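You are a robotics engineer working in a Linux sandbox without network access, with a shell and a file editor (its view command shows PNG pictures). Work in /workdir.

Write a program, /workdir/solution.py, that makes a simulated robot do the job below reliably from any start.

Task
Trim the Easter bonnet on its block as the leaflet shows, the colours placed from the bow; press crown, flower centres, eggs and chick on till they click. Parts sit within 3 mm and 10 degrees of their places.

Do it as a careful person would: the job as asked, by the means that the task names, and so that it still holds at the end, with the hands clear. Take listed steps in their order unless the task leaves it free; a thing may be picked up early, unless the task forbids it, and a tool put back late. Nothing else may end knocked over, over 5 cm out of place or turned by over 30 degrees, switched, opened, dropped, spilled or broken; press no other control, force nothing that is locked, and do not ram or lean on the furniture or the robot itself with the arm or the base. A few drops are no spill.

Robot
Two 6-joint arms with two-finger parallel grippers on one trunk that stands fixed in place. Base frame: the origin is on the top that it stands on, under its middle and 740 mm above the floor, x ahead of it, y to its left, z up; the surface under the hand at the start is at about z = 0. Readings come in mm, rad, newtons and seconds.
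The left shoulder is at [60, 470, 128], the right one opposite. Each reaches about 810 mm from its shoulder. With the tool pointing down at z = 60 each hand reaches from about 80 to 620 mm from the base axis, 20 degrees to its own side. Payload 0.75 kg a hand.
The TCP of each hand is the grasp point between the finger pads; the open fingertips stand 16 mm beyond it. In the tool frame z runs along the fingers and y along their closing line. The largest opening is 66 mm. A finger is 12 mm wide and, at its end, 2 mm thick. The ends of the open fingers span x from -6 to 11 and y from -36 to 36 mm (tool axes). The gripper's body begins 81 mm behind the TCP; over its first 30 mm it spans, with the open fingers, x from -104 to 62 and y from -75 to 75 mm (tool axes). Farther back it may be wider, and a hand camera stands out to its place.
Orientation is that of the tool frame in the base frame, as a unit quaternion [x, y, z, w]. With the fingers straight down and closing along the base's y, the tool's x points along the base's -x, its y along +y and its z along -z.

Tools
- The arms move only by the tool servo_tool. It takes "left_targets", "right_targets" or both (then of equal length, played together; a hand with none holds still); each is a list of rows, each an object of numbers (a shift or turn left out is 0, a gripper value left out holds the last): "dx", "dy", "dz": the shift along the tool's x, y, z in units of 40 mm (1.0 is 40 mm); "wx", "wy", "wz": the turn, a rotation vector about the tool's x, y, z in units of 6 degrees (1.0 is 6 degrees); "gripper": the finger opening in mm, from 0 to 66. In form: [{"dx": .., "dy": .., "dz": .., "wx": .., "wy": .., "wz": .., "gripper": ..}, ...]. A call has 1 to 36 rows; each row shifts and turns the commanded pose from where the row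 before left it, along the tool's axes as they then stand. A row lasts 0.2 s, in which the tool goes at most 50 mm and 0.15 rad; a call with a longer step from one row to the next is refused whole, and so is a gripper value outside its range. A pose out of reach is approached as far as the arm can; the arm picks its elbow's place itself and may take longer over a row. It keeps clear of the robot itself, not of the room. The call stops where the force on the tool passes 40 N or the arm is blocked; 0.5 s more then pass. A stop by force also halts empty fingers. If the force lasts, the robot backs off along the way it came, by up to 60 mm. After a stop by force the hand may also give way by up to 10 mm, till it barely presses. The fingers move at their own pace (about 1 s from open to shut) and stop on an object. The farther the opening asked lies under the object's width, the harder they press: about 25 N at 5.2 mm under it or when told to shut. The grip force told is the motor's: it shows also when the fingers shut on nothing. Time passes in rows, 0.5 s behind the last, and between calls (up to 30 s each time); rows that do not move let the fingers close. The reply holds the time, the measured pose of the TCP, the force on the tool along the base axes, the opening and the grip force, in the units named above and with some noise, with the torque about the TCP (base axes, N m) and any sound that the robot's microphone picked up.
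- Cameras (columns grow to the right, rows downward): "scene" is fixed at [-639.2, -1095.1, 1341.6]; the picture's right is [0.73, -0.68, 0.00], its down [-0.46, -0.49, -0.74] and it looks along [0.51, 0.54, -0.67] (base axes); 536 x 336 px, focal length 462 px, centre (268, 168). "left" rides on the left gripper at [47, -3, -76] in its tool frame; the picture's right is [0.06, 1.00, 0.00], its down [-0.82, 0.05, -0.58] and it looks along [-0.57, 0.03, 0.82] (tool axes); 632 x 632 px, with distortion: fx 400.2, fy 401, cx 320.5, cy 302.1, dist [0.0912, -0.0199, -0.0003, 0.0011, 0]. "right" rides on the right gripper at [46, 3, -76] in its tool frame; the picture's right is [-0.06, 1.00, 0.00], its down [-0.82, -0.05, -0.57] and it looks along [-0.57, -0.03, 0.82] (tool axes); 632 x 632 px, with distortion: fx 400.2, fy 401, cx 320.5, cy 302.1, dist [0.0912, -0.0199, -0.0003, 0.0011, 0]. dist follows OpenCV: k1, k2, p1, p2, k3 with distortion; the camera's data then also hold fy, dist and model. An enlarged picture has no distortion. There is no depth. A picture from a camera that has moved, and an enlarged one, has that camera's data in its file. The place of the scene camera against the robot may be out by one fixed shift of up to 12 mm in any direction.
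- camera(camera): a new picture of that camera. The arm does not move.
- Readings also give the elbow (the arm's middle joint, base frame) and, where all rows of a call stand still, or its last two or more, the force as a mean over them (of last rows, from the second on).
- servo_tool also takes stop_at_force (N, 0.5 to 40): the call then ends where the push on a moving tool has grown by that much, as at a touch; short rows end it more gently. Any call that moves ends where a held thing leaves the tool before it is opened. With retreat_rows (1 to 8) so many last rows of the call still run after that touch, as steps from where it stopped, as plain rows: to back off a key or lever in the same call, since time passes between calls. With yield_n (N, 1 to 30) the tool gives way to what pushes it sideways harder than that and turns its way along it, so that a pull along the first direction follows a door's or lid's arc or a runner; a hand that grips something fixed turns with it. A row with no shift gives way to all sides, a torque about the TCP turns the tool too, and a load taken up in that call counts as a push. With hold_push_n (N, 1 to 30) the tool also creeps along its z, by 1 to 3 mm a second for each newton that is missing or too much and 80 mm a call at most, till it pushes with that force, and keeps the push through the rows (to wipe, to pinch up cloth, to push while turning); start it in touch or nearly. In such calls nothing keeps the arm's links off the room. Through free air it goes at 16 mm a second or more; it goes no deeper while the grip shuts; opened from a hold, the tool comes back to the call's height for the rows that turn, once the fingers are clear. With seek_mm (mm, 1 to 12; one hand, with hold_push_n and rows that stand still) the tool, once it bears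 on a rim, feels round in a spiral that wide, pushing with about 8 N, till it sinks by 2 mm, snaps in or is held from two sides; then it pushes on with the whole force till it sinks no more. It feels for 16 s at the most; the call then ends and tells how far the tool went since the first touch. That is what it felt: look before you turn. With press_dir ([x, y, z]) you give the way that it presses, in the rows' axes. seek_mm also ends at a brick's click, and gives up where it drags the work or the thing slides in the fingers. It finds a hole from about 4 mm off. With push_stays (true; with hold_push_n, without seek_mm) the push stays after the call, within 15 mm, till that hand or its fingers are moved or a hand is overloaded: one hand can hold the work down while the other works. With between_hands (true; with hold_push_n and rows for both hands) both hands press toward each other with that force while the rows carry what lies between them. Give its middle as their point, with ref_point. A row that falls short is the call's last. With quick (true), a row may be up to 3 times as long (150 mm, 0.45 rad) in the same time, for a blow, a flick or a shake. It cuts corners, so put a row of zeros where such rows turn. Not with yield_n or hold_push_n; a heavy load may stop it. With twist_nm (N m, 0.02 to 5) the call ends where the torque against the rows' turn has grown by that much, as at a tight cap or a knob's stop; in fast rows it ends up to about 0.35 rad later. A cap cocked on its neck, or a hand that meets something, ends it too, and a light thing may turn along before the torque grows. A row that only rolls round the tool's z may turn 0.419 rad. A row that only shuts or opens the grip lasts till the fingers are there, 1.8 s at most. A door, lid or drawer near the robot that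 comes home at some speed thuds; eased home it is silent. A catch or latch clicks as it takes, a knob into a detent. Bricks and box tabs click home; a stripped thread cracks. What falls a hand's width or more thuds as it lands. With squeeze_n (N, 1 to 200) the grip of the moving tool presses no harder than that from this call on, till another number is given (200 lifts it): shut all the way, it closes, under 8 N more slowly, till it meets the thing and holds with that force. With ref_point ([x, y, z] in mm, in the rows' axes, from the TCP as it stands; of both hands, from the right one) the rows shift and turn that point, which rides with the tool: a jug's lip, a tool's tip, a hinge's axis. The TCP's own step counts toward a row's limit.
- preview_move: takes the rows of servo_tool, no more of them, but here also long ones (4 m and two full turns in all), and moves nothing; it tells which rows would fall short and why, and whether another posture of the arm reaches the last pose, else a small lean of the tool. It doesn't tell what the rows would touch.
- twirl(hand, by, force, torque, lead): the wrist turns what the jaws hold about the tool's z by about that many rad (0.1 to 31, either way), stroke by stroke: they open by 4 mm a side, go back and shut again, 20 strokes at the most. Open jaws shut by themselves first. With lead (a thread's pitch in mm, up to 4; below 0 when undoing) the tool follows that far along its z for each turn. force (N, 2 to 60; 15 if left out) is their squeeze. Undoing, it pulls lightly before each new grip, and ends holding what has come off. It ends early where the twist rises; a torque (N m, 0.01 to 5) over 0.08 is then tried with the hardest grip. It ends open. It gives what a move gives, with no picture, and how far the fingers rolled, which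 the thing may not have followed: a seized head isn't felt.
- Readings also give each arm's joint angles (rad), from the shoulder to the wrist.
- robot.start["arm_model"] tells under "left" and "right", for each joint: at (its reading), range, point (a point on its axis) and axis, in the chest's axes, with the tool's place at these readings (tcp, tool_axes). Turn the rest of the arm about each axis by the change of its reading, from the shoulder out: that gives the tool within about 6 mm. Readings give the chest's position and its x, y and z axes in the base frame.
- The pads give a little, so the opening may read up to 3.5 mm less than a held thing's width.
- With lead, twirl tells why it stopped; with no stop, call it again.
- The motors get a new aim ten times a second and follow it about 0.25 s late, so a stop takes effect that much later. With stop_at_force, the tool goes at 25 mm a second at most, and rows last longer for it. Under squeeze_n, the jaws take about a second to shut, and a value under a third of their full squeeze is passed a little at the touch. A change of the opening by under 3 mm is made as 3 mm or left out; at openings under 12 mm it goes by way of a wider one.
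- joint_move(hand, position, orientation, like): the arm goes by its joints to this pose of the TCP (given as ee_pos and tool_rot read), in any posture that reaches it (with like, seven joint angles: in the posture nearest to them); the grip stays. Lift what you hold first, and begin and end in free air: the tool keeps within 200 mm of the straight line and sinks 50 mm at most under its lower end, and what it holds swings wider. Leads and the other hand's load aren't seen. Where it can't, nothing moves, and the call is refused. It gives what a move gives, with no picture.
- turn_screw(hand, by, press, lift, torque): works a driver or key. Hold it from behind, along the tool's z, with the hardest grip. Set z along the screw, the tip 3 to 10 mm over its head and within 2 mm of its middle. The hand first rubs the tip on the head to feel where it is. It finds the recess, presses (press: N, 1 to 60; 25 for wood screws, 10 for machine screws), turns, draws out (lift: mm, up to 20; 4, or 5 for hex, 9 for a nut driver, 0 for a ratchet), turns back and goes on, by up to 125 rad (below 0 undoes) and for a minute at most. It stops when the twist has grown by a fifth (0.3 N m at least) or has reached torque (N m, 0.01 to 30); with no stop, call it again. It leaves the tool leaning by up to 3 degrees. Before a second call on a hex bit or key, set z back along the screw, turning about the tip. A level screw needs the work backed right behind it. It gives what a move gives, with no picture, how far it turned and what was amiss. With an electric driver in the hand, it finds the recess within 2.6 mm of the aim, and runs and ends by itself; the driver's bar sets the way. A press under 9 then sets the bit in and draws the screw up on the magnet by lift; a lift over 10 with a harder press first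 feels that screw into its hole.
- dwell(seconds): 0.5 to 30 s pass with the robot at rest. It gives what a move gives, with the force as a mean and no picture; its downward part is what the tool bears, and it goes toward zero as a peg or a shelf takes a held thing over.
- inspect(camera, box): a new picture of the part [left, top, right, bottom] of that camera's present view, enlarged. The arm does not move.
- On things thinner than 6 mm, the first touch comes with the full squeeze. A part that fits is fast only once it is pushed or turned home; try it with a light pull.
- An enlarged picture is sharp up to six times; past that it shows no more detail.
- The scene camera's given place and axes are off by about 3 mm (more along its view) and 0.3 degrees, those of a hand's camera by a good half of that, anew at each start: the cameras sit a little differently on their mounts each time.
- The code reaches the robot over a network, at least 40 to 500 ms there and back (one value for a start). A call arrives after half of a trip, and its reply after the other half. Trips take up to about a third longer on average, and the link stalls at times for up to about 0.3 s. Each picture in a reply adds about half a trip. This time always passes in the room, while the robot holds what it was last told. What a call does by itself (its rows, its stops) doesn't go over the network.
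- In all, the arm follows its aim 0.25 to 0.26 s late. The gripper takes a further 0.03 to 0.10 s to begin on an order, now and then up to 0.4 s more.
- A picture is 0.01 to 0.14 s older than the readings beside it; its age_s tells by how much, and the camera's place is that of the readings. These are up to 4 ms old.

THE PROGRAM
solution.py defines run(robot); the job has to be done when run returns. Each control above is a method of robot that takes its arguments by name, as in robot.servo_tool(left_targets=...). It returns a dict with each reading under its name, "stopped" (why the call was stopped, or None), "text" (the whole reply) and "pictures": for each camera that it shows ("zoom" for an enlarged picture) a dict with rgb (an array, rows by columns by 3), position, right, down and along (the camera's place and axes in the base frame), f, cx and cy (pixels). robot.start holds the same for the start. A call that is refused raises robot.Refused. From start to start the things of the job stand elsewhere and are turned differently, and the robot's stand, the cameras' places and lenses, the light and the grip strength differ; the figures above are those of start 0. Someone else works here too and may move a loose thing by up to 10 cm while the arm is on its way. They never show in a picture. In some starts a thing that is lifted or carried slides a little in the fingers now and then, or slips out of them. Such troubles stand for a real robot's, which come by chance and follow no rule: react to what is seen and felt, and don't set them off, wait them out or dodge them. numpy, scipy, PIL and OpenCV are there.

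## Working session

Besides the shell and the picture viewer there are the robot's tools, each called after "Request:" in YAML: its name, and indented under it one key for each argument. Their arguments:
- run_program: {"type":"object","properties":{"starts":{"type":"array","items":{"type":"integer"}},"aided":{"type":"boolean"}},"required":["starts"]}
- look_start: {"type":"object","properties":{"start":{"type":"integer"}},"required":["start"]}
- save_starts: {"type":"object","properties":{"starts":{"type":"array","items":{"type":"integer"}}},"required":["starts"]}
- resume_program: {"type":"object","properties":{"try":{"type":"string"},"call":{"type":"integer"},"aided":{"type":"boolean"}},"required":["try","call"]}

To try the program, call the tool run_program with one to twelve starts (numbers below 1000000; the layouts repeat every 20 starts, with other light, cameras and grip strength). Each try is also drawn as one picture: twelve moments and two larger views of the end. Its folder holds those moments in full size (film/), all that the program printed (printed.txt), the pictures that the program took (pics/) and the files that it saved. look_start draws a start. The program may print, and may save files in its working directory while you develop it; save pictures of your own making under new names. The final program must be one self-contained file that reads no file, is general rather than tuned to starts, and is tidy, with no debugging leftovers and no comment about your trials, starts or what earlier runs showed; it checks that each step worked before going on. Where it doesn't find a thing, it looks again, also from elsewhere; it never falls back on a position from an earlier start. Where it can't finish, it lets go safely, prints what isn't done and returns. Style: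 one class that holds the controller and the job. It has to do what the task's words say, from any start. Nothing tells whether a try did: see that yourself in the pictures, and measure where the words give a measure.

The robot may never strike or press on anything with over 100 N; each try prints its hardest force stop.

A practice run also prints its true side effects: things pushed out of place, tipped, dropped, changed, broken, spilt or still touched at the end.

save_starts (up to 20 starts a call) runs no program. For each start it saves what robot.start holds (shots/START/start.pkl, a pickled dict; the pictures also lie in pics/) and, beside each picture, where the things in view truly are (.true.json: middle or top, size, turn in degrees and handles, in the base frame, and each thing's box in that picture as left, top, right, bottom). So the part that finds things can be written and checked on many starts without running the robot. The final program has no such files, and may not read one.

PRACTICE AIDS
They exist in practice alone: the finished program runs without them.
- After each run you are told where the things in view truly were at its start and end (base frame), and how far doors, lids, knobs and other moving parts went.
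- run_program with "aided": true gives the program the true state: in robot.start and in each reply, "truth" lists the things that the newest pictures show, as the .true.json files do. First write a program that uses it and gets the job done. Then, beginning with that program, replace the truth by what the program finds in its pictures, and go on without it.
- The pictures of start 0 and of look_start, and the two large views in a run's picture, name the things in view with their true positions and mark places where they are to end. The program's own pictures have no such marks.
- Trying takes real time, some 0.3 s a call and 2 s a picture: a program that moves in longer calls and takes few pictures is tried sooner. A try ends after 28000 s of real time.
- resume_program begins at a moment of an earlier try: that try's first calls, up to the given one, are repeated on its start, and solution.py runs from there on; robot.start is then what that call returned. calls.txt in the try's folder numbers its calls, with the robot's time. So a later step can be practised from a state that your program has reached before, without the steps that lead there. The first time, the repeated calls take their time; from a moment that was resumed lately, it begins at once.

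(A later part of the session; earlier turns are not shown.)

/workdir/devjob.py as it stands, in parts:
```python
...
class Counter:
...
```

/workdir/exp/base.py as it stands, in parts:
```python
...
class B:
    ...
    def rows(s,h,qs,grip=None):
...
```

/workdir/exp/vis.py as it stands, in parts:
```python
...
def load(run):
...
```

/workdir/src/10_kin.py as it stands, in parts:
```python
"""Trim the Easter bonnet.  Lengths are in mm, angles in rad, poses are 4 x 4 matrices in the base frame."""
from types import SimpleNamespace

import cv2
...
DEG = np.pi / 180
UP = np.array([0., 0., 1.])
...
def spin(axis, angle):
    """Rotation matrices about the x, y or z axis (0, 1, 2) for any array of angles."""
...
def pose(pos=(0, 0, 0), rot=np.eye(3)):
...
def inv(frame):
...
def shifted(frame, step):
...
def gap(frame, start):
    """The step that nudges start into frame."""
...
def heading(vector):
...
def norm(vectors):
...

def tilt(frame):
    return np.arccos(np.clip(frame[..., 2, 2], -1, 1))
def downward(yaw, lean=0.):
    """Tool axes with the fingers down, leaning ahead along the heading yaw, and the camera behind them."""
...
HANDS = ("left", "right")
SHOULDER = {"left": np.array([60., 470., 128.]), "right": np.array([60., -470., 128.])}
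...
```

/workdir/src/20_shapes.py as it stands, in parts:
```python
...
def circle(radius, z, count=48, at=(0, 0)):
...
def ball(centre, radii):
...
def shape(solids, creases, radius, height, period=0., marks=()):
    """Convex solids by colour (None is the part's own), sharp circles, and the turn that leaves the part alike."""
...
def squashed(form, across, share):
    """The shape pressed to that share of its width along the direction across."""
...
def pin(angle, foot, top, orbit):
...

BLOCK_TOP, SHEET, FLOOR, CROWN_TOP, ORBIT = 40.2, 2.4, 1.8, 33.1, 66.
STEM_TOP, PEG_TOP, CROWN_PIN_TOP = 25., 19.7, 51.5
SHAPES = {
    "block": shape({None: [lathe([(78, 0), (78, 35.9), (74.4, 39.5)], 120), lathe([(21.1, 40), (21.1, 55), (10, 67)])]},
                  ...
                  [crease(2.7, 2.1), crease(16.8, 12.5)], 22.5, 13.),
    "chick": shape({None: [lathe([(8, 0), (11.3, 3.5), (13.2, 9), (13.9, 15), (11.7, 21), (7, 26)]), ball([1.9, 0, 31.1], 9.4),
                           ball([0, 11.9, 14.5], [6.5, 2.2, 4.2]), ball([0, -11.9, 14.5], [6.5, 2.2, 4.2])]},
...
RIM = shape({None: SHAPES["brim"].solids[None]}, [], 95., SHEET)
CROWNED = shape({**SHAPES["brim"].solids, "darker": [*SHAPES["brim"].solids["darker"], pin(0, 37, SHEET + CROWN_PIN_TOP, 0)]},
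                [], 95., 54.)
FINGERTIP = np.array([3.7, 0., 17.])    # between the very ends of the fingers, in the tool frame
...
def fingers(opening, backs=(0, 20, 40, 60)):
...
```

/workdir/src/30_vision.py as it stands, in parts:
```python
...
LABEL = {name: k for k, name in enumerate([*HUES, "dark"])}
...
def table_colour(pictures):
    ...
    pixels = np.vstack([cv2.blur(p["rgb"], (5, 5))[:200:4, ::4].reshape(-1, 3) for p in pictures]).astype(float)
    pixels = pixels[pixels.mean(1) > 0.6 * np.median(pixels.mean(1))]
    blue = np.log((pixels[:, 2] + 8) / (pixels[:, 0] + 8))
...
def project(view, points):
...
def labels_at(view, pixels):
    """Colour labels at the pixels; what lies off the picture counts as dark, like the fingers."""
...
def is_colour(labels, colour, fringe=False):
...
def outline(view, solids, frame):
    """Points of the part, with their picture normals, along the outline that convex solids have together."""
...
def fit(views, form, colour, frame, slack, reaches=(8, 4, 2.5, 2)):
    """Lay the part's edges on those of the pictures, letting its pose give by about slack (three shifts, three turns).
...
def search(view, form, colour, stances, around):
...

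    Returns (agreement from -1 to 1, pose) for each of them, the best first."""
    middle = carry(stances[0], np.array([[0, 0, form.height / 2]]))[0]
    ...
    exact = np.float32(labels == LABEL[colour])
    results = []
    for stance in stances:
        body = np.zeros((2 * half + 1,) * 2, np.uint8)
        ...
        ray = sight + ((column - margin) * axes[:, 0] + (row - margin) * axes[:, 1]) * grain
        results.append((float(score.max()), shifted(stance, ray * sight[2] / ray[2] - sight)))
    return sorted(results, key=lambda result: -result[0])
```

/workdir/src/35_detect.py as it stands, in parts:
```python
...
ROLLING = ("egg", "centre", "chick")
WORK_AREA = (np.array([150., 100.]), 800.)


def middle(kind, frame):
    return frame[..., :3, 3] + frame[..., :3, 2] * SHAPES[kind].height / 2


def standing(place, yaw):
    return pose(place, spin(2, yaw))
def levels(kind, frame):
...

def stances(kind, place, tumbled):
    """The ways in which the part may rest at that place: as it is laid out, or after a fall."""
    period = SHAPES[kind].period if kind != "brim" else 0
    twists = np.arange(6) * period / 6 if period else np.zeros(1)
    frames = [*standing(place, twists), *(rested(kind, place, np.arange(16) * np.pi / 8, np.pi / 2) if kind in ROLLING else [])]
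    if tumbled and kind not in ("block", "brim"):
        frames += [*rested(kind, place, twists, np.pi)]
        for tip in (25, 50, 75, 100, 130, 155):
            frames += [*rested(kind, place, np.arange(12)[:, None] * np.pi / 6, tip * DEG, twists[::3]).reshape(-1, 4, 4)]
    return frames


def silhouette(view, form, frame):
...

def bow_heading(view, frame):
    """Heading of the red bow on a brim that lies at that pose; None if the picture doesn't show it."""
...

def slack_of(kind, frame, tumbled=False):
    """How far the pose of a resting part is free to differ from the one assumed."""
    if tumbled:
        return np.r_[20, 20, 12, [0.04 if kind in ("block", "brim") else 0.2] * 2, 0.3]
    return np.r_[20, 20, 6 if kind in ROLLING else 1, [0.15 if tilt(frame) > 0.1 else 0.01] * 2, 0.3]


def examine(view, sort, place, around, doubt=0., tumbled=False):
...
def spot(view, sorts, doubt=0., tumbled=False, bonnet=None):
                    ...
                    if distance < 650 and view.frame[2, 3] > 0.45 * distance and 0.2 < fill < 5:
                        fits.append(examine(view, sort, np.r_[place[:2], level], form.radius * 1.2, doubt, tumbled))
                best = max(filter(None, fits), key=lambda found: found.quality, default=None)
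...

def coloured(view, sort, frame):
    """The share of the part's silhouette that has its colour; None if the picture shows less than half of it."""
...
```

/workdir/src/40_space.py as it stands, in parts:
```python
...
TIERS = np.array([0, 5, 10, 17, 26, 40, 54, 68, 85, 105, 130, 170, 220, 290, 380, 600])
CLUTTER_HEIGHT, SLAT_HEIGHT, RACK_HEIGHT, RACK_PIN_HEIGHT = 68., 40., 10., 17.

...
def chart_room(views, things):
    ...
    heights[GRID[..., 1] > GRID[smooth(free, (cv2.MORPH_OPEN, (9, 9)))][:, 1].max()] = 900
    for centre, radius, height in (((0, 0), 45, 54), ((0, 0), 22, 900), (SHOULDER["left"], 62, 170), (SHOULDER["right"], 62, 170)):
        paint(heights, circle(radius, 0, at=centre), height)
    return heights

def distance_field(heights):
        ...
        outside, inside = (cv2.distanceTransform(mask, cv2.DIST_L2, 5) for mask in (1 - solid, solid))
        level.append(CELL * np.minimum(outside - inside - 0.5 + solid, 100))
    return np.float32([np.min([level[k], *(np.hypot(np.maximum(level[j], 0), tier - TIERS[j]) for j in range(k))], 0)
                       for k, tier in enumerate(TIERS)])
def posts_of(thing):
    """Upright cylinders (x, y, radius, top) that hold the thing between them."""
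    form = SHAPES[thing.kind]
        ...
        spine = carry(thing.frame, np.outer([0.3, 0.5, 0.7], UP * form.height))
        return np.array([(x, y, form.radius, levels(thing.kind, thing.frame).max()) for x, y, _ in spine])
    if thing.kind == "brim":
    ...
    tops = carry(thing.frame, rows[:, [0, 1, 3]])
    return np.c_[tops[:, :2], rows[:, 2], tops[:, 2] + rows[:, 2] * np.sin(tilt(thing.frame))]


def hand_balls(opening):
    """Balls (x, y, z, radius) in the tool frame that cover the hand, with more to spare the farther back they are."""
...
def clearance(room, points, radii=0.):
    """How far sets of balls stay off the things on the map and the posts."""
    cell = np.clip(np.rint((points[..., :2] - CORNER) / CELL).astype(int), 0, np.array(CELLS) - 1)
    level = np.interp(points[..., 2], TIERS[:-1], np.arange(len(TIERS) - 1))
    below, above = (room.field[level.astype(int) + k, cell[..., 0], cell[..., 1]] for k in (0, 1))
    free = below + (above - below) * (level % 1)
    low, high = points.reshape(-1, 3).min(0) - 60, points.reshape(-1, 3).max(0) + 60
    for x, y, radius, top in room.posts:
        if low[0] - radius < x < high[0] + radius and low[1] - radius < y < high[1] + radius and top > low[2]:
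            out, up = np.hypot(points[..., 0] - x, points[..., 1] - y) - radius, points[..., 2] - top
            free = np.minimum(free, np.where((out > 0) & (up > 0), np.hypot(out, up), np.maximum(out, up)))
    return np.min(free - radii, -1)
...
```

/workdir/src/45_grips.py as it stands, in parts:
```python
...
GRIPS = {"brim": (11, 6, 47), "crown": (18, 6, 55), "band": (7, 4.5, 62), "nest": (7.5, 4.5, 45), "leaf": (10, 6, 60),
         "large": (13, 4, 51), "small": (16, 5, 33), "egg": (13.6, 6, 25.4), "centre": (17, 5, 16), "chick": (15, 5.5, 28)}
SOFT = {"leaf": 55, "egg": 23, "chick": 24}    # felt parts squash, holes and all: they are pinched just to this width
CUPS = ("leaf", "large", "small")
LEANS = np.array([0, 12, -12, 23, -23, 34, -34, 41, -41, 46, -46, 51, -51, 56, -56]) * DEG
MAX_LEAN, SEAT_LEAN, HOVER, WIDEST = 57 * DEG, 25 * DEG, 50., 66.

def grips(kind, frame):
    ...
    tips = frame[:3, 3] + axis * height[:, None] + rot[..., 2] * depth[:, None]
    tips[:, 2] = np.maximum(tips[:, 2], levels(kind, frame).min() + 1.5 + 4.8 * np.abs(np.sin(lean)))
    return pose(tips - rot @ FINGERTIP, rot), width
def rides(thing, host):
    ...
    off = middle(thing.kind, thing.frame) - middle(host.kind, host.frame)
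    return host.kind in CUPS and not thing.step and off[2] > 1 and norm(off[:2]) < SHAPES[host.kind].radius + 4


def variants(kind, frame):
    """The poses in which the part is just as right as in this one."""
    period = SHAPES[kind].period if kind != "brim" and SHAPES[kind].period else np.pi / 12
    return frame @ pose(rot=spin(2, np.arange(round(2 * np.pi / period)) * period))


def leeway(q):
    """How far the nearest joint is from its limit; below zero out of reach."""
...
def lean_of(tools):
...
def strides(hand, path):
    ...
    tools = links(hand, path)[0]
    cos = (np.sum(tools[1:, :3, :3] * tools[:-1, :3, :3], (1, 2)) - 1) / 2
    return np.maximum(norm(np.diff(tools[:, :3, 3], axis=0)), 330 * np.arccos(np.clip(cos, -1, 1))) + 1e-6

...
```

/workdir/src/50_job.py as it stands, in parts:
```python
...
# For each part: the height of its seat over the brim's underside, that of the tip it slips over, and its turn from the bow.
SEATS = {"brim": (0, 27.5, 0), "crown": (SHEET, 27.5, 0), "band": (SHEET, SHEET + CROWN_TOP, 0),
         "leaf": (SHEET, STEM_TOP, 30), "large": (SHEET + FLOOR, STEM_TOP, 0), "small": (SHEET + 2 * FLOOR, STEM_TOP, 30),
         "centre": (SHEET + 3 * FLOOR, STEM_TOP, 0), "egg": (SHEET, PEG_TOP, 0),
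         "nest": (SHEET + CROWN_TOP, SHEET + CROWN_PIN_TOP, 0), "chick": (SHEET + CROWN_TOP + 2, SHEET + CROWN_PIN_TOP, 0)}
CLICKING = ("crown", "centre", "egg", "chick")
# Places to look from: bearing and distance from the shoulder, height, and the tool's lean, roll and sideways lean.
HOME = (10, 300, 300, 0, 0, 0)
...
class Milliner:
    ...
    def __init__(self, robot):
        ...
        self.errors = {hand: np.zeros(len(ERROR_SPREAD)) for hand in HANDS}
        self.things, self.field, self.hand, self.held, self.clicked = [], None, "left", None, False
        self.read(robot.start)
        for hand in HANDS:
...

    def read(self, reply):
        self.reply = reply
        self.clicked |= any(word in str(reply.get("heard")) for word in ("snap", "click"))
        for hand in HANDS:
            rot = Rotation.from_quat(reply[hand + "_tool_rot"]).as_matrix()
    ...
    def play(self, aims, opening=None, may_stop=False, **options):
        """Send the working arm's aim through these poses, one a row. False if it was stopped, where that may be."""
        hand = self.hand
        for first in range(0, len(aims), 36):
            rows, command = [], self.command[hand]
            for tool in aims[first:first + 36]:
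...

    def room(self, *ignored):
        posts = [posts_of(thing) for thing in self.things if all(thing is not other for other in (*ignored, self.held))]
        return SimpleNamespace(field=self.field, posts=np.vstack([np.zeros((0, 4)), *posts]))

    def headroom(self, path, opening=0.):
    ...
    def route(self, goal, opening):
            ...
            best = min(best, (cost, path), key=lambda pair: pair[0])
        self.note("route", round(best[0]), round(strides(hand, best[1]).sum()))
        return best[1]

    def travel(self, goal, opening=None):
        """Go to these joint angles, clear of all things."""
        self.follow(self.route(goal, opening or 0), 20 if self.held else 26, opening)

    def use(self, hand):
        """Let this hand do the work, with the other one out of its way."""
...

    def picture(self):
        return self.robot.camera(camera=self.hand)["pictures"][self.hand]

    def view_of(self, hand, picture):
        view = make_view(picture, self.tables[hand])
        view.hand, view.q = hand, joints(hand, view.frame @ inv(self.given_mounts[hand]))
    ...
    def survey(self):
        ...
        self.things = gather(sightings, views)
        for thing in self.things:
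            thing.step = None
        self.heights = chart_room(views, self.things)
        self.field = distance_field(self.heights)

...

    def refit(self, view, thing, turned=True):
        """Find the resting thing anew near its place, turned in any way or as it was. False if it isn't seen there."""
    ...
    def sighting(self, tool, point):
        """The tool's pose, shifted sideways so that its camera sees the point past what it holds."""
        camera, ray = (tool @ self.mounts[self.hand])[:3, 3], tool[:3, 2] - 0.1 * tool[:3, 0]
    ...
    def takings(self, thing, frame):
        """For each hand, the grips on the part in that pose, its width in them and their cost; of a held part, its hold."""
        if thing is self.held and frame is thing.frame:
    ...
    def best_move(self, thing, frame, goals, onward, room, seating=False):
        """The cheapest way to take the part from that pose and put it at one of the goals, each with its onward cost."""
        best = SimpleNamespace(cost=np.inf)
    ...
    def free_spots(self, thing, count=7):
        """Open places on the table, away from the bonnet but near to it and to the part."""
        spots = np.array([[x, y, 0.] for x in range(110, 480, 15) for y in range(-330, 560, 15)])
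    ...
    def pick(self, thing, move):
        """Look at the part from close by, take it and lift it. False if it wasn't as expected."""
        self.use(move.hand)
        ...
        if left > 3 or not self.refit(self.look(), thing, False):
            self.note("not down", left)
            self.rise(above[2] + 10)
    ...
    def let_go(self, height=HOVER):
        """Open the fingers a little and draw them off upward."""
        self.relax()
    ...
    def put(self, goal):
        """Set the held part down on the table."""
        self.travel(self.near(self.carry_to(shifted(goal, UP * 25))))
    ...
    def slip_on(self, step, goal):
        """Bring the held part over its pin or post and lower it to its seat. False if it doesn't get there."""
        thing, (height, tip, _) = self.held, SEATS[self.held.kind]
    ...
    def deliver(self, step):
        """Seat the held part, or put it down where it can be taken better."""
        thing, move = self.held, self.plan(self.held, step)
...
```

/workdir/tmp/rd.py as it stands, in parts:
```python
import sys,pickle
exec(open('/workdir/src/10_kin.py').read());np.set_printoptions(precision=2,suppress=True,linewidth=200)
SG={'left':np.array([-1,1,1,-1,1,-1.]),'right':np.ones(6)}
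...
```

```bash
cd /workdir; mkdir -p old; cp -r src old/src_a; python - <<'E'
import re
def sub(f,a,b,n=1):
    s=open(f).read(); assert s.count(a)>=1,(f,a); open(f,'w').write(s.replace(a,b) if n==0 else s.replace(a,b,n))
# kinematics
sub('src/10_kin.py','''def tilt(frame):''','''def unit(vectors):
    return vectors / norm(vectors)[..., None]


def angle_between(frames, frame):
    return np.arccos(np.clip((np.sum(frames[..., :3, :3] * frame[..., :3, :3], (-2, -1)) - 1) / 2, -1, 1))


def tilt(frame):''')
# shapes
sub('src/20_shapes.py','''BLOCK_TOP, SHEET, FLOOR, CROWN_TOP, ORBIT = 40.2, 2.4, 1.8, 33.1, 66.''','''BLOCK_TOP, SHEET, DECK, FLOOR, CROWN_TOP, ORBIT = 40.2, 2.4, 3., 1.8, 33.1, 66.''')
sub('src/20_shapes.py','pin(0, 37, SHEET + CROWN_PIN_TOP, 0)','pin(0, 37, DECK + CROWN_PIN_TOP, 0)')
# vision
sub('src/30_vision.py','''    pixels = pixels[pixels.mean(1) > 0.6 * np.median(pixels.mean(1))]''','''    pixels = pixels[(pixels.mean(1) > 0.6 * np.median(pixels.mean(1))) & (pixels.max(1) < 248)]''')
sub('src/30_vision.py','''    Returns (agreement from -1 to 1, pose) for each of them, the best first."""''','''    Returns the best agreement (from -1 to 1) for each of them, and the pose that has it."""''')
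sub('src/30_vision.py','''    results = []
    for stance in stances:''','''    scores, frames = [], []
    for stance in stances:''')
sub('src/30_vision.py','''        results.append((float(score.max()), shifted(stance, ray * sight[2] / ray[2] - sight)))
    return sorted(results, key=lambda result: -result[0])
''','''        scores.append(score.max())
        frames.append(shifted(stance, ray * sight[2] / ray[2] - sight))
    return np.array(scores), np.array(frames)


def sample(view, points):
    """The picture's colours at these rows of points."""
    return cv2.remap(view.rgb, *np.moveaxis(np.float32(project(view, points)), -1, 0), cv2.INTER_LINEAR)


def meeting(views, points):
    """Where the cameras' rays through their points (views by cases by 3) meet, and by how much they miss each other."""
    rays = unit(points - np.array([view.frame[None, :3, 3] for view in views]))
    across = np.eye(3) * 1.003 - rays[..., None] * rays[..., None, :]
    place = np.linalg.solve(across.sum(0), (across @ points[..., None]).sum(0))
    return place[..., 0], norm((across @ (points[..., None] - place))[..., 0]).max(0)
''')
# space
sub('src/40_space.py','''    for centre, radius, height in (((0, 0), 45, 54), ((0, 0), 22, 900), (SHOULDER["left"], 62, 170), (SHOULDER["right"], 62, 170)):
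        paint(heights, circle(radius, 0, at=centre), height)
''','''    for shoulder in SHOULDER.values():
        paint(heights, circle(135, 0, at=shoulder), FOOT_HEIGHT, np.minimum)
        paint(heights, circle(62, 0, at=shoulder), 170)
    paint(heights, circle(45, 0), 54)
    paint(heights, circle(22, 0), 900)
''')
sub('src/40_space.py','CLUTTER_HEIGHT, SLAT_HEIGHT, RACK_HEIGHT, RACK_PIN_HEIGHT = 68., 40., 10., 17.','CLUTTER_HEIGHT, SLAT_HEIGHT, FOOT_HEIGHT, RACK_HEIGHT, RACK_PIN_HEIGHT = 68., 40., 32., 10., 17.')
sub('src/40_space.py','''        level.append(CELL * np.minimum(outside - inside - 0.5 + solid, 100))
''','''        level.append(np.clip(CELL * (outside - inside - 0.5 + solid), tier - heights * solid - 1e3 * (1 - solid), 250))
''')
sub('src/40_space.py','''def hand_balls(opening):''','''def cell_of(points):
    return tuple(np.moveaxis(np.clip(np.rint((points[..., :2] - CORNER) / CELL).astype(int), 0, np.array(CELLS) - 1), -1, 0))


def hand_balls(opening):''')
sub('src/40_space.py','''    cell = np.clip(np.rint((points[..., :2] - CORNER) / CELL).astype(int), 0, np.array(CELLS) - 1)
''','''    row, column = cell_of(points)
''')
sub('src/40_space.py','room.field[level.astype(int) + k, cell[..., 0], cell[..., 1]]','room.field[level.astype(int) + k, row, column]')
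sub('src/40_space.py','''    for x, y, radius, top in room.posts:''','''    for x, y, radius, top, foot in room.posts:''')
sub('src/40_space.py','''            out, up = np.hypot(points[..., 0] - x, points[..., 1] - y) - radius, points[..., 2] - top
''','''            out = np.hypot(points[..., 0] - x, points[..., 1] - y) - radius
            up = np.maximum(points[..., 2] - top, foot - points[..., 2])
''')
sub('src/40_space.py','''    """Upright cylinders (x, y, radius, top) that hold the thing between them."""''','''    """Upright cylinders (x, y, radius, top, foot) that hold the thing between them and reach down through the table."""''')
sub('src/40_space.py','''levels(thing.kind, thing.frame).max()) for x, y, _ in spine])''','''levels(thing.kind, thing.frame).max(), -np.inf) for x, y, _ in spine])''')
sub('src/40_space.py','''tops[:, 2] + rows[:, 2] * np.sin(tilt(thing.frame))]''','''tops[:, 2] + rows[:, 2] * np.sin(tilt(thing.frame)), np.full(len(rows), -np.inf)]''')
open('src/40_space.py','a').write('\n\n')
E
tail -c 300 src/30_vision.py | cat -A | tail -4; tail -c 100 src/45_grips.py | cat -A | tail -2; python - <<'E'
import pickle
r=pickle.load(open('/workdir/runs/044_start0/raw.pkl','rb'))
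for t in r['start']['truth'][:6]: print(t)
print([k for k in r['start']])
E
sed -n 1,5p runs/042_start0/calls.txt; grep -m3 camera runs/042_start0/calls.txt
```

```text
    place = np.linalg.solve(across.sum(0), (across @ points[..., None]).sum(0))$
    return place[..., 0], norm((across @ (points[..., None] - place))[..., 0]).max(0)$
$
$
m.radius * 0.35, 0), (form.radius * 0.7, 0), (form.radius, form.height / 2), (0, form.height)], 10)$
{'name': 'wooden hat block', 'centre': [253.0, -26.0, 34.0], 'size': [156.0, 156.0, 67.0], 'yaw': -89.0, 'tilt': 0, 'foot_top_z': [0.0, 67.0]}
{'name': 'bonnet brim', 'centre': [215.0, 233.0, 13.0], 'size': [190.0, 190.0, 26.0], 'yaw': -125.0, 'tilt': 0, 'foot_top_z': [0.0, 27.0]}
{'name': 'lilac hatband', 'centre': [407.0, 190.0, 7.0], 'size': [62.0, 62.0, 13.0], 'yaw': 14.0, 'tilt': 0, 'foot_top_z': [0.0, 13.0]}
{'name': 'yarn nest', 'centre': [429.0, 322.0, 7.0], 'size': [45.0, 45.0, 13.0], 'yaw': -105.0, 'tilt': 0, 'foot_top_z': [0.0, 13.0]}
{'name': 'felt leaf ring', 'centre': [224.0, -180.0, 6.0], 'size': [60.0, 54.0, 12.0], 'yaw': 130.0, 'tilt': 0, 'foot_top_z': [0.0, 12.0]}
{'name': 'large pink flower', 'centre': [371.0, -324.0, 9.0], 'size': [51.0, 48.0, 17.0], 'yaw': 22.0, 'tilt': 0, 'foot_top_z': [0.0, 17.0]}
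['stopped', 'text', 'time_s', 'left_ee_pos', 'left_tool_rot', 'left_force', 'left_ft_torque', 'left_grip_width', 'left_finger_force', 'left_joint angles', 'left_elbow', 'right_ee_pos', 'right_tool_rot', 'right_force', 'right_ft_torque', 'right_grip_width', 'right_finger_force', 'right_joint angles', 'right_elbow', 'chest position', 'chest axes', 'truth', 'pictures', 'arm_model']
1 1.3 s joint_move
2 2.4 s joint_move
3 3.9 s servo_tool
4 4.0 s camera
5 6.8 s servo_tool
4 4.0 s camera
6 6.9 s camera
8 9.5 s camera
```

```bash
cd /workdir; python - <<'E'
s=open('src/35_detect.py').read()
def sub(a,b):
    global s
    assert s.count(a)==1,a; s=s.replace(a,b)
def repl(name,new):
    global s
    i=s.index(f'def {name}(');j=s.index('\n\n\n',i);s=s[:i]+new.strip('\n')+s[j:]
repl('stances','''
def stances(kind, place, tumbled):
    """The ways in which the part may rest at that place: as it is laid out, or after a fall."""
    period = SHAPES[kind].period if kind != "brim" else 0
    twists = np.arange(6) * period / 6 if period else np.zeros(1)
    frames = [*standing(place, twists), *(rested(kind, place, np.arange(16) * np.pi / 8, np.pi / 2) if kind in ROLLING else [])]
    if tumbled and kind != "block":
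        frames += [] if kind == "brim" else [*rested(kind, place, twists, np.pi)]
        for tip in (12, 24) if kind == "brim" else (25, 50, 75, 100, 130, 155):
            frames += [*rested(kind, place, np.arange(12)[:, None] * np.pi / 6, tip * DEG, twists[::3]).reshape(-1, 4, 4)]
    return frames
''')
repl('bow_heading','''
def toward_bow(view, frame):
    """The brim's pose, turned to where the picture shows its red bow; None if it doesn't."""
    arcs = np.stack([circle(radius, 5, 360) for radius in range(80, 90, 2)])
    red = np.mean(labels_at(view, project(view, carry(frame, arcs))) == LABEL["red"], 0)
    windows = np.array([np.roll(red, -k) for k in range(-9, 10)])
    best = windows.sum(0).argmax()
    if windows[:, best].sum() > 4:
        return frame @ pose(rot=spin(2, (best + np.average(range(-9, 10), weights=windows[:, best])) * DEG))


def toward_beak(views, frame):
    """The chick's pose, turned about its head to where the pictures show its beak and eyes; and how clearly they do."""
    turned = frame @ pose(HEAD) @ pose(rot=spin(2, np.arange(360) * DEG)) @ pose(-HEAD)
    scores = []
    for view in views:
        head, beak, eyes = (np.log(sample(view, carry(turned, points)) + 8) for points in (HEAD[None] + UP * 8, BEAK, EYES))
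        red = beak - np.median(head, 0)
        front = np.sum(turned[:, :3, 0] * unit(view.frame[:3, 3] - carry(frame, HEAD[None])), 1)
        score = np.mean(red[..., 0] - red[..., 1], 1) + 0.2 * np.mean(np.median(head[..., 0]) - eyes[..., 0], 1)
        scores.append(score * np.clip(1 + 3 * front, 0, 1))
    score = np.sum(scores, 0)
    return turned[score.argmax()], np.max(scores, 0)[score.argmax()]


def belied(view, frame):
    """Whether the end of a flower centre that faces the camera has a bore where none belongs, or none where one does."""
    along = unit(view.frame[:3, 3] - frame[:3, 3]) @ frame[:3, 2]
    z = SHAPES["centre"].height * (along > 0)
    inner, outer = np.median(sample(view, carry(frame, np.array([circle(1.2, z, 12), circle(4.3, z, 12)])))[..., 0], 1)
    return abs(along) > 0.4 and (inner < 0.75 * outer) == (along > 0)
''')
repl('judge','''
def judge(views, sort, found, form=None):
    """Add how much of the fitted part shows, has its colour, and has bare table around it; and one figure for all that."""
    form, labels, within, around = form or SHAPES[sort[0]], [], [], []
    for view in views:
        points, normals = outline(view, form.solids[None], found.frame)
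        pixels = project(view, carry(found.frame, points))
        labels.append(view.label[silhouette(view, form, found.frame) > 0])
        within.append(labels_at(view, pixels - 3 * normals))
        around.append(labels_at(view, pixels + 4 * normals))
    labels, within, around = map(np.concatenate, (labels, within, around))
    found.sort, found.view = sort, views[0]
    found.shown = np.sum(within != LABEL["dark"]) / (len(within) + 1)
    found.filled = is_colour(labels, sort[1], True).sum() / (np.sum(labels != LABEL["dark"]) + 1)
    found.bare = np.sum(around == LABEL["table"]) / (np.sum(around != LABEL["dark"]) + 1)
    found.quality = found.share * found.filled
    return found
''')
repl('slack_of','''
def slack_of(kind, frame, tumbled=False):
    """How far the pose of a resting part is free to differ from the one assumed."""
    if tumbled and kind != "block":
        return np.r_[20, 20, 12, [0.15 if tilt(frame) > 0.1 or kind != "brim" else 0.03] * 2, 0.3]
    return np.r_[20, 20, 6 if kind in ROLLING else 1, [0.15 if tilt(frame) > 0.1 else 0.01] * 2, 0.3]
''')
repl('examine','''
def examine(views, sort, place, around, doubt=0., tumbled=False):
    """The best fit of this sort of part within about around mm of the place. Doubt (0 to 1) is that in the camera's pose."""
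    (kind, colour), form = sort, SHAPES[sort[0]]
    scores, frames = map(np.array, zip(*(search(view, form, colour, stances(kind, place, tumbled), around) for view in views)))
    places, misses = meeting(views, middle(kind, frames))
    scores, frames = scores.mean(0) - 0.02 * misses, shifted(frames[0], places - middle(kind, frames[0]))
    best = None
    for k in np.argsort(-scores)[:5 * len(views) if tumbled else 3 if kind in ROLLING else 1]:
        if scores[k] < max(0.4 if tumbled else 0.45, scores.max() - 0.12):
            break
        slack = slack_of(kind, frames[k], tumbled) + doubt * np.array([0, 0, 30, 0.08, 0.08, 0])
        size = form.radius * views[0].focal[0] / norm(frames[k, :3, 3] - views[0].frame[:3, 3])
        coarse = [size * 0.3 * doubt + 8, size * 0.15 * doubt + 8] if doubt > 0.5 else [max(4, size / 6)] * tumbled
        found = fit(views, form, colour, frames[k], slack, [*coarse, max(4, size / 8), 4, 2.5, 2])
        if kind == "brim" and (frame := toward_bow(views[0], found.frame)) is not None:
            found = fit(views, form, colour, frame, slack, (5, 3, 2, 2))
        judge(views, sort, found)
        found.quality += 0.5 * (scores[k] - scores.max())
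        found.quality -= 0.15 * sum(belied(view, found.frame) for view in views if kind == "centre" and len(views) > 1)
        if best is None or found.quality > best.quality:
            best = found
    return best
''')
sub('fits.append(examine(view, sort,','fits.append(examine([view], sort,')
repl('coloured','''
def coloured(view, sort, frame, block=None):
    """The share of the part's silhouette that has its colour; None if less than half of it shows past the block."""
    points = np.vstack(SHAPES[sort[0]].solids[None])[::7]
    points = carry(frame, points if sort[0] == "band" else points * 0.75 + np.array([0, 0, points[:, 2].mean()]) * 0.25)
    labels, sights = labels_at(view, project(view, points)), points - view.frame[:3, 3]
    clear = (labels != LABEL["dark"]) & (sights @ view.frame[:3, 2] > 20)
    if block is not None:
        clear &= norm((points + sights * (BLOCK_TOP - points[:, 2:]) / sights[:, 2:] - block.frame[:3, 3])[:, :2]) > 80
    return np.mean(is_colour(labels[clear], sort[1], True)) if clear.mean() > 0.5 else None
''')
repl('gather','''
def gather(sightings, views):
    """Merge what several pictures show into things, and keep the best attested ones."""
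    groups, candidates, things = [], [], []
    for found in sorted(sightings, key=lambda found: -found.quality * found.points ** 0.3):
        alike = [group for group in groups if group[0].sort == found.sort and clash(group[0], found)]
        alike[0].append(found) if alike else groups.append([found])
    block = max((group for group in groups if group[0].sort[0] == "block"), key=len, default=[None])[0]
    for group in groups:
        (kind, colour), shown = group[0].sort, [found.view for found in group[:5]]
        trials = [fit(shown, SHAPES[kind], colour, found.frame, slack_of(kind, found.frame), (5, 3, 2))
                  for found in group[:3 if kind in ROLLING else 1]]
        best = max(trials, key=lambda trial: trial.share)
        shares = [coloured(view, (kind, colour), best.frame, None if kind == "block" else block) for view in views]
        shares = [share for share in shares if share is not None]
        if shares and np.median(shares) > 0.5:
            score = np.mean(shares) * np.sqrt(len(group)) * np.mean([found.quality for found in group[:3]]) * best.share
            candidates.append((score, part((kind, colour), best.frame, ROUGH if kind in ROLLING else SURE)))
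    for score, thing in sorted(candidates, key=lambda pair: -pair[0]):
        wanted = sum(other.sort == thing.sort for other in things) < COUNT[thing.sort]
        if wanted and score > 0.2 and not any(clash(thing, other) for other in things):
            things.append(thing)
    for sort, count in COUNT.items():
        things += [part(sort, pose([300, 0, 0]), LOST) for _ in range(count - sum(thing.sort == sort for thing in things))]
    return things
''')
sub('''WORK_AREA = (np.array([150., 100.]), 800.)
''','''WORK_AREA = (np.array([150., 100.]), 800.)
LOST, ROUGH, SURE = range(3)    # how well a thing's pose is known


def part(sort, frame, known):
    """A thing of the job; step is the leaflet's step that it has been put in place for."""
    return SimpleNamespace(sort=sort, kind=sort[0], frame=frame, known=known, step=None, misses=0)
''')
open('src/35_detect.py','w').write(s)
s=open('src/20_shapes.py').read()
sub('''SHAPES = {''','''HEAD, EYES = np.array([1.9, 0, 31.1]), np.array([[10., -4.2, 33.8], [10., 4.2, 33.8]])
BEAK = np.array([[12., -0.5, 31], [12., 0.5, 31], [13.2, 0, 31]])
SHAPES = {''')
sub('ball([1.9, 0, 31.1], 9.4)','ball(HEAD, 9.4)')
open('src/20_shapes.py','w').write(s)
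s=open('src/45_grips.py').read()
sub('''    tips[:, 2] = np.maximum(tips[:, 2], levels(kind, frame).min() + 1.5 + 4.8 * np.abs(np.sin(lean)))''','''    tips[:, 2] = np.maximum(tips[:, 2], max(levels(kind, frame).min(), 0) + 1.5 + 4.8 * np.abs(np.sin(lean)))''')
sub('"small": (16, 5, 33)','"small": (16, 3.8, 33)')
sub('''    return host.kind in CUPS and not thing.step and off[2] > 1 and norm(off[:2]) < SHAPES[host.kind].radius + 4''','''    return host.kind in CUPS and not thing.step and off[2] > 1 and norm(off[:2]) < SHAPES[host.kind].radius + 4


def tipped(kind, frame, tip, place, yaws):
    """The part brought to that tilt by the shortest way, turned to these headings, and set down at the place."""
    twist = heading(frame[2, :3] * [-1, 1, 1])
    return rested(kind, place, yaws, tip, twist)''')
sub('''    cos = (np.sum(tools[1:, :3, :3] * tools[:-1, :3, :3], (1, 2)) - 1) / 2
    return np.maximum(norm(np.diff(tools[:, :3, 3], axis=0)), 330 * np.arccos(np.clip(cos, -1, 1))) + 1e-6''','''    return np.maximum(norm(np.diff(tools[:, :3, 3], axis=0)), 330 * angle_between(tools[1:], tools[:-1])) + 1e-6''')
open('src/45_grips.py','w').write(s+'\n\n')
E
python - <<'E'
__name__='x'
import glob
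for f in sorted(glob.glob('/workdir/src/[1-4]*.py')): exec(open(f).read())
F=rested('egg',np.array([1,2,0.]),0.7,1.9,0.4);G=tipped('egg',F,1.9,np.array([1,2,0.]),0.7);print(abs(F-G).max())
E
```

```text
0.0
```

```bash
cd /workdir; python - <<'E'
s=open('src/50_job.py').read()
def sub(a,b):
    global s
    assert s.count(a)==1,a; s=s.replace(a,b)
sub('''SEATS = {"brim": (0, 27.5, 0), "crown": (SHEET, 27.5, 0), "band": (SHEET, SHEET + CROWN_TOP, 0),
         "leaf": (SHEET, STEM_TOP, 30), "large": (SHEET + FLOOR, STEM_TOP, 0), "small": (SHEET + 2 * FLOOR, STEM_TOP, 30),
         "centre": (SHEET + 3 * FLOOR, STEM_TOP, 0), "egg": (SHEET, PEG_TOP, 0),
         "nest": (SHEET + CROWN_TOP, SHEET + CROWN_PIN_TOP, 0), "chick": (SHEET + CROWN_TOP + 2, SHEET + CROWN_PIN_TOP, 0)}
CLICKING = ("crown", "centre", "egg", "chick")
''','''SEATS = {"brim": (0, 27.5, 0), "crown": (DECK, 27.5, 0), "band": (DECK, DECK + CROWN_TOP, 0),
         "leaf": (3.3, STEM_TOP, 30), "large": (6.4, STEM_TOP, 0), "small": (9.3, STEM_TOP, 30),
         "centre": (11.7, STEM_TOP, 0), "egg": (DECK, PEG_TOP, 0),
         "nest": (38.3, DECK + CROWN_PIN_TOP, 0), "chick": (41, DECK + CROWN_PIN_TOP, 0)}
# The parts that click home: the point where fingertips can press them, and how far apart the fingers are for that.
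CLICKING = {"crown": (UP * CROWN_TOP, 28), "centre": (UP * 24, 0), "egg": (UP * 33.9, 0), "chick": (HEAD + UP * 9.4, 0)}
PATIENCE = 45    # actions that one step may take
''')
sub('''        self.things, self.field, self.hand, self.held, self.clicked = [], None, "left", None, False
''','''        self.things, self.failed, self.heights, self.field = [], [], None, None
        self.hand, self.held, self.clicked = "left", None, False
''')
sub('''        hand = self.hand
        for first in range(0, len(aims), 36):
''','''        hand, ends, aims = self.hand, [self.command[self.hand], *aims], []
        for start, end in zip(ends, ends[1:]):
            step = gap(end, start)
            aims += [*between(start, end, 2 + int(max(norm(step[:3]) / 45, norm(step[3:]) / 0.14)))[1:]]
        for first in range(0, len(aims), 36):
''')
sub('''    def room(self, *ignored):
        posts = [posts_of(thing) for thing in self.things if all(thing is not other for other in (*ignored, self.held))]
        return SimpleNamespace(field=self.field, posts=np.vstack([np.zeros((0, 4)), *posts]))
''','''    def room(self, *ignored, hollow=False):
        """All that is in the way but these things; the space under the bonnet's brim counts as free only if hollow."""
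        posts = [np.zeros((0, 5))]
        for thing in self.things:
            if thing.known != LOST and all(thing is not other for other in (*ignored, self.held)):
                posts.append(posts_of(thing))
                if hollow and thing.step and thing.kind == "brim":
                    posts[-1][0, 3:] = BLOCK_TOP + 3, BLOCK_TOP - 9
        return SimpleNamespace(field=self.field, posts=np.vstack(posts))
''')
sub('''        """Go to these joint angles, clear of all things."""
''','''        """Go to these joint angles, clear of all things."""
        if leeway(goal) < -0.05:
            raise RuntimeError("the place is out of reach")
''')
sub('''        for thing in self.things:
            thing.step = None
        self.heights = chart_room(views, self.things)
''','''        self.heights = chart_room(views, [thing for thing in self.things if thing.known != LOST])
''')
sub('''    def picture(self):
        return self.robot.camera(camera=self.hand)["pictures"][self.hand]
''','''    def picture(self):
        reply = self.robot.camera(camera=self.hand)
        self.listen(reply)
        return reply["pictures"][self.hand]
''')
sub('''    def read(self, reply):
        self.reply = reply
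        self.clicked |= any(word in str(reply.get("heard")) for word in ("snap", "click"))
''','''    def listen(self, reply):
        self.clicked |= any(word in str(reply.get("heard")) for word in ("snap", "click"))

    def read(self, reply):
        self.reply = reply
        self.listen(reply)
''')
sub("self.note(\"route\", round(best[0]), round(strides(hand, best[1]).sum()))\n        return","self.note(\"route\", round(best[0]), round(strides(hand, best[1]).sum()))\n        return")
s=s[:s.index('    def refit(self')]
open('src/50_job.py','w').write(s)
E
cat > src/55_look.py <<'E'
    def alike(self, thing):
        """The other things that could be taken for this one by their colour."""
        return [other for other in self.things if other is not thing and other.known != LOST and other.kind != "brim"
                and is_colour(LABEL[other.sort[1]], thing.sort[1])]

    def look_at(self, place, distance, earlier=(), wish=None, ignored=()):
        """A clear picture of the place from that far: along other lines than the earlier views, or along the wished one."""
        room, hollow, options = self.room(), self.room(*ignored, hollow=True), []
        leans, rolls = np.meshgrid(np.arange(-30, 46, 15) * DEG, np.arange(-150, 151, 25) * DEG)
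        for hand in HANDS:
            rot = downward(heading(place - SHOULDER[hand]), leans.ravel()) @ spin(2, rolls.ravel())
            sight = rot @ unit(np.array([-0.4, 0, 1]))
            tools = pose(place - sight * distance - rot @ self.mounts[hand][:3, 3], rot)
            q = self.solve(tools, hand)
            blocked = clearance(hollow, place - sight[:, None, None] * np.arange(12, 100, 8)[:, None, None]) < 4
            cost = norm((q - self.q[hand]) * [1.5, 1.5, 1, 0.5, 0.5, 0.35]) + 3 * (hand != self.hand) + 1.5 * blocked.sum(1)
            cost += 0.2 / np.maximum(leeway(q), 0.01) + 6 * np.maximum(sight[:, 2] + 0.8, 0)
            cost += sum(10 * np.maximum(0.7 - norm(sight - unit(place - view.frame[:3, 3])), 0) for view in earlier)
            cost += 0 if wish is None else 10 * norm(sight - unit(wish))
            able = (leeway(q) > 0.08) & (leeway_in(room, tools, hand_balls(WIDEST)) > 12)
            options += [(cost[k], hand, q[k]) for k in np.flatnonzero(able)]
        if not options and distance < 300:
            return self.look_at(place, distance + 50, earlier, wish, ignored)
        if options:
            _, hand, q = min(options, key=lambda option: option[0])
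            self.use(hand)
            self.travel(q, WIDEST)
        return self.look()

    def refit(self, thing):
        """Find the resting thing anew from here, about as it was. False if it isn't seen so."""
        view, form, colour = self.without(self.look(), self.alike(thing)), SHAPES[thing.kind], thing.sort[1]
        starts = [thing.frame, search(view, form, colour, [thing.frame], 8)[1][0]]
        fits = [fit([view], form, colour, start, [4, 4, 1.2, 0.02, 0.02, 0.05], (12, 6, 4, 2.5, 2)) for start in starts]
        best = max((judge([view], thing.sort, found) for found in fits), key=lambda found: found.quality)
        self.note("refit", thing.kind, best.share, best.filled, gap(best.frame, thing.frame) * [1, 1, 1, 57, 57, 57], best.shown, round(tilt(best.frame) / DEG))
        self.show(view, (thing.kind, best.frame))
        if best.quality < max(0.25, 0.5 - 0.1 * len(self.failed)) or thing.kind == "centre" and not self.failed and belied(view, best.frame):
            return False
        thing.frame = best.frame
        return True

    def borne(self, thing, frame):
        """Whether the part can rest in that pose: it is not in the air or in the table, nor a picture on a leaflet."""
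        place, low = middle(thing.kind, frame), levels(thing.kind, frame).min()
        fall = min(low, clearance(self.room(thing), np.r_[place[:2], low][None]))
        return low > -12 and fall < 15 and self.heights[cell_of(place + [23, 0, 0])] <= CLUTTER_HEIGHT

    def inspect(self, thing):
        """Look at the thing from two sides, to learn just how it lies. False if it isn't there."""
        form, place, views = SHAPES[thing.kind], middle(thing.kind, thing.frame), []
        for _ in range(2):
            view = self.look_at(place, 135 + 1.4 * form.radius, views, ignored=[thing])
            views.append(self.without(view, self.alike(thing)))
        found = examine(views, thing.sort, np.r_[place[:2], max(levels(thing.kind, thing.frame).min(), 0)], 28, tumbled=True)
        if found:
            self.note("inspect", thing.sort, found.share, found.filled, found.quality, middle(thing.kind, found.frame), round(tilt(found.frame) / DEG), levels(thing.kind, found.frame).min())
            for view in views:
                self.show(view, (thing.kind, found.frame))
        if not found or found.quality < 0.35 or not self.borne(thing, found.frame):
            return False
        thing.frame, thing.known = found.frame, SURE
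        if thing.kind == "chick" and tilt(thing.frame) < 0.4:
            self.face(thing, views)
        return True

    def face(self, chick, views):
        """Learn which way the standing chick looks, from a picture of its face."""
        for _ in range(4):
            frame = toward_beak(views, chick.frame)[0]
            frame = fit(views, SHAPES["chick"], "gold", frame, [2, 2, 2, 0.03, 0.03, 0.001], (4, 2.5, 2)).frame
            chick.frame, clearness = toward_beak(views, frame)
            self.note("face", len(views), clearness, heading(chick.frame[:3, 0]) / DEG)
            self.show(views[-1], ("chick", chick.frame))
            if len(views) > 2 and clearness > 0.3:
                break
            head, front = carry(chick.frame, HEAD[None])[0], -UP - 0.7 * chick.frame[:3, 0]
            views.append(self.look_at(head, 140, *(([], front) if clearness > 0.3 else (views, None)), [chick]))

    def sweep(self, place):
        """Pictures of the table round the place, then under the bonnet's brim, then all over."""
        views, block = [], self.the("block").frame[:3, 3]
        for _ in range(3):
            views.append(self.look_at(place, 290, views))
            yield views[-1]
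        for way in circle(1, 0, 5):
            yield self.look_at(block + 85 * way + 20 * UP, 220, wish=-way - UP)
        for hand in sorted(HANDS, key=lambda hand: hand != self.hand):
            for where in LOOKOUTS:
                self.use(hand)
                self.travel(lookout(hand, *where), WIDEST)
                yield self.look()

    def locate(self, thing):
        """Make sure of how the thing lies; if it isn't where it was, search for it."""
        if thing.known != LOST and self.inspect(thing):
            return
        thing.known, tried = LOST, []
        sorts = [sort for sort in COUNT if sort[1] == thing.sort[1]]
        for view in self.sweep(np.r_[thing.frame[:2, 3], 20]):
            sightings = spot(self.without(view, self.alike(thing)), sorts, 0, True, self.the("block").frame[:3, 3])
            self.note("sweep", thing.sort, *[(found.sort[0], round(found.quality, 2), middle(found.sort[0], found.frame).round(), round(tilt(found.frame) / DEG)) for found in sightings])
            self.show(view, *[(found.sort[0], found.frame) for found in sightings])
            for found in sorted(sightings, key=lambda found: -found.quality):
                if found.sort == thing.sort and self.borne(thing, found.frame) and sum(clash(found, other) for other in tried) < 2:
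                    thing.frame = found.frame
                    if self.inspect(thing):
                        return self.unmap(thing)
                    tried.append(found)
        raise RuntimeError(f"the {thing.sort[1]} {thing.kind} is nowhere to be seen")

    def unmap(self, thing):
        """Take the thing off the map, if it was put down there as clutter."""
        form, place = SHAPES[thing.kind], middle(thing.kind, thing.frame)
        if self.heights[cell_of(place)] == CLUTTER_HEIGHT:
            paint(self.heights, circle(form.radius + form.height, 0, at=place), levels(thing.kind, thing.frame).min(), np.minimum)
            self.field = distance_field(self.heights)

    def check_hold(self, view):
        """Find anew how the part sits in the fingers."""
        thing, local = self.held, SimpleNamespace(**{**vars(view), "frame": self.mounts[self.hand]})
        form, colour = SHAPES[thing.kind], thing.sort[1]
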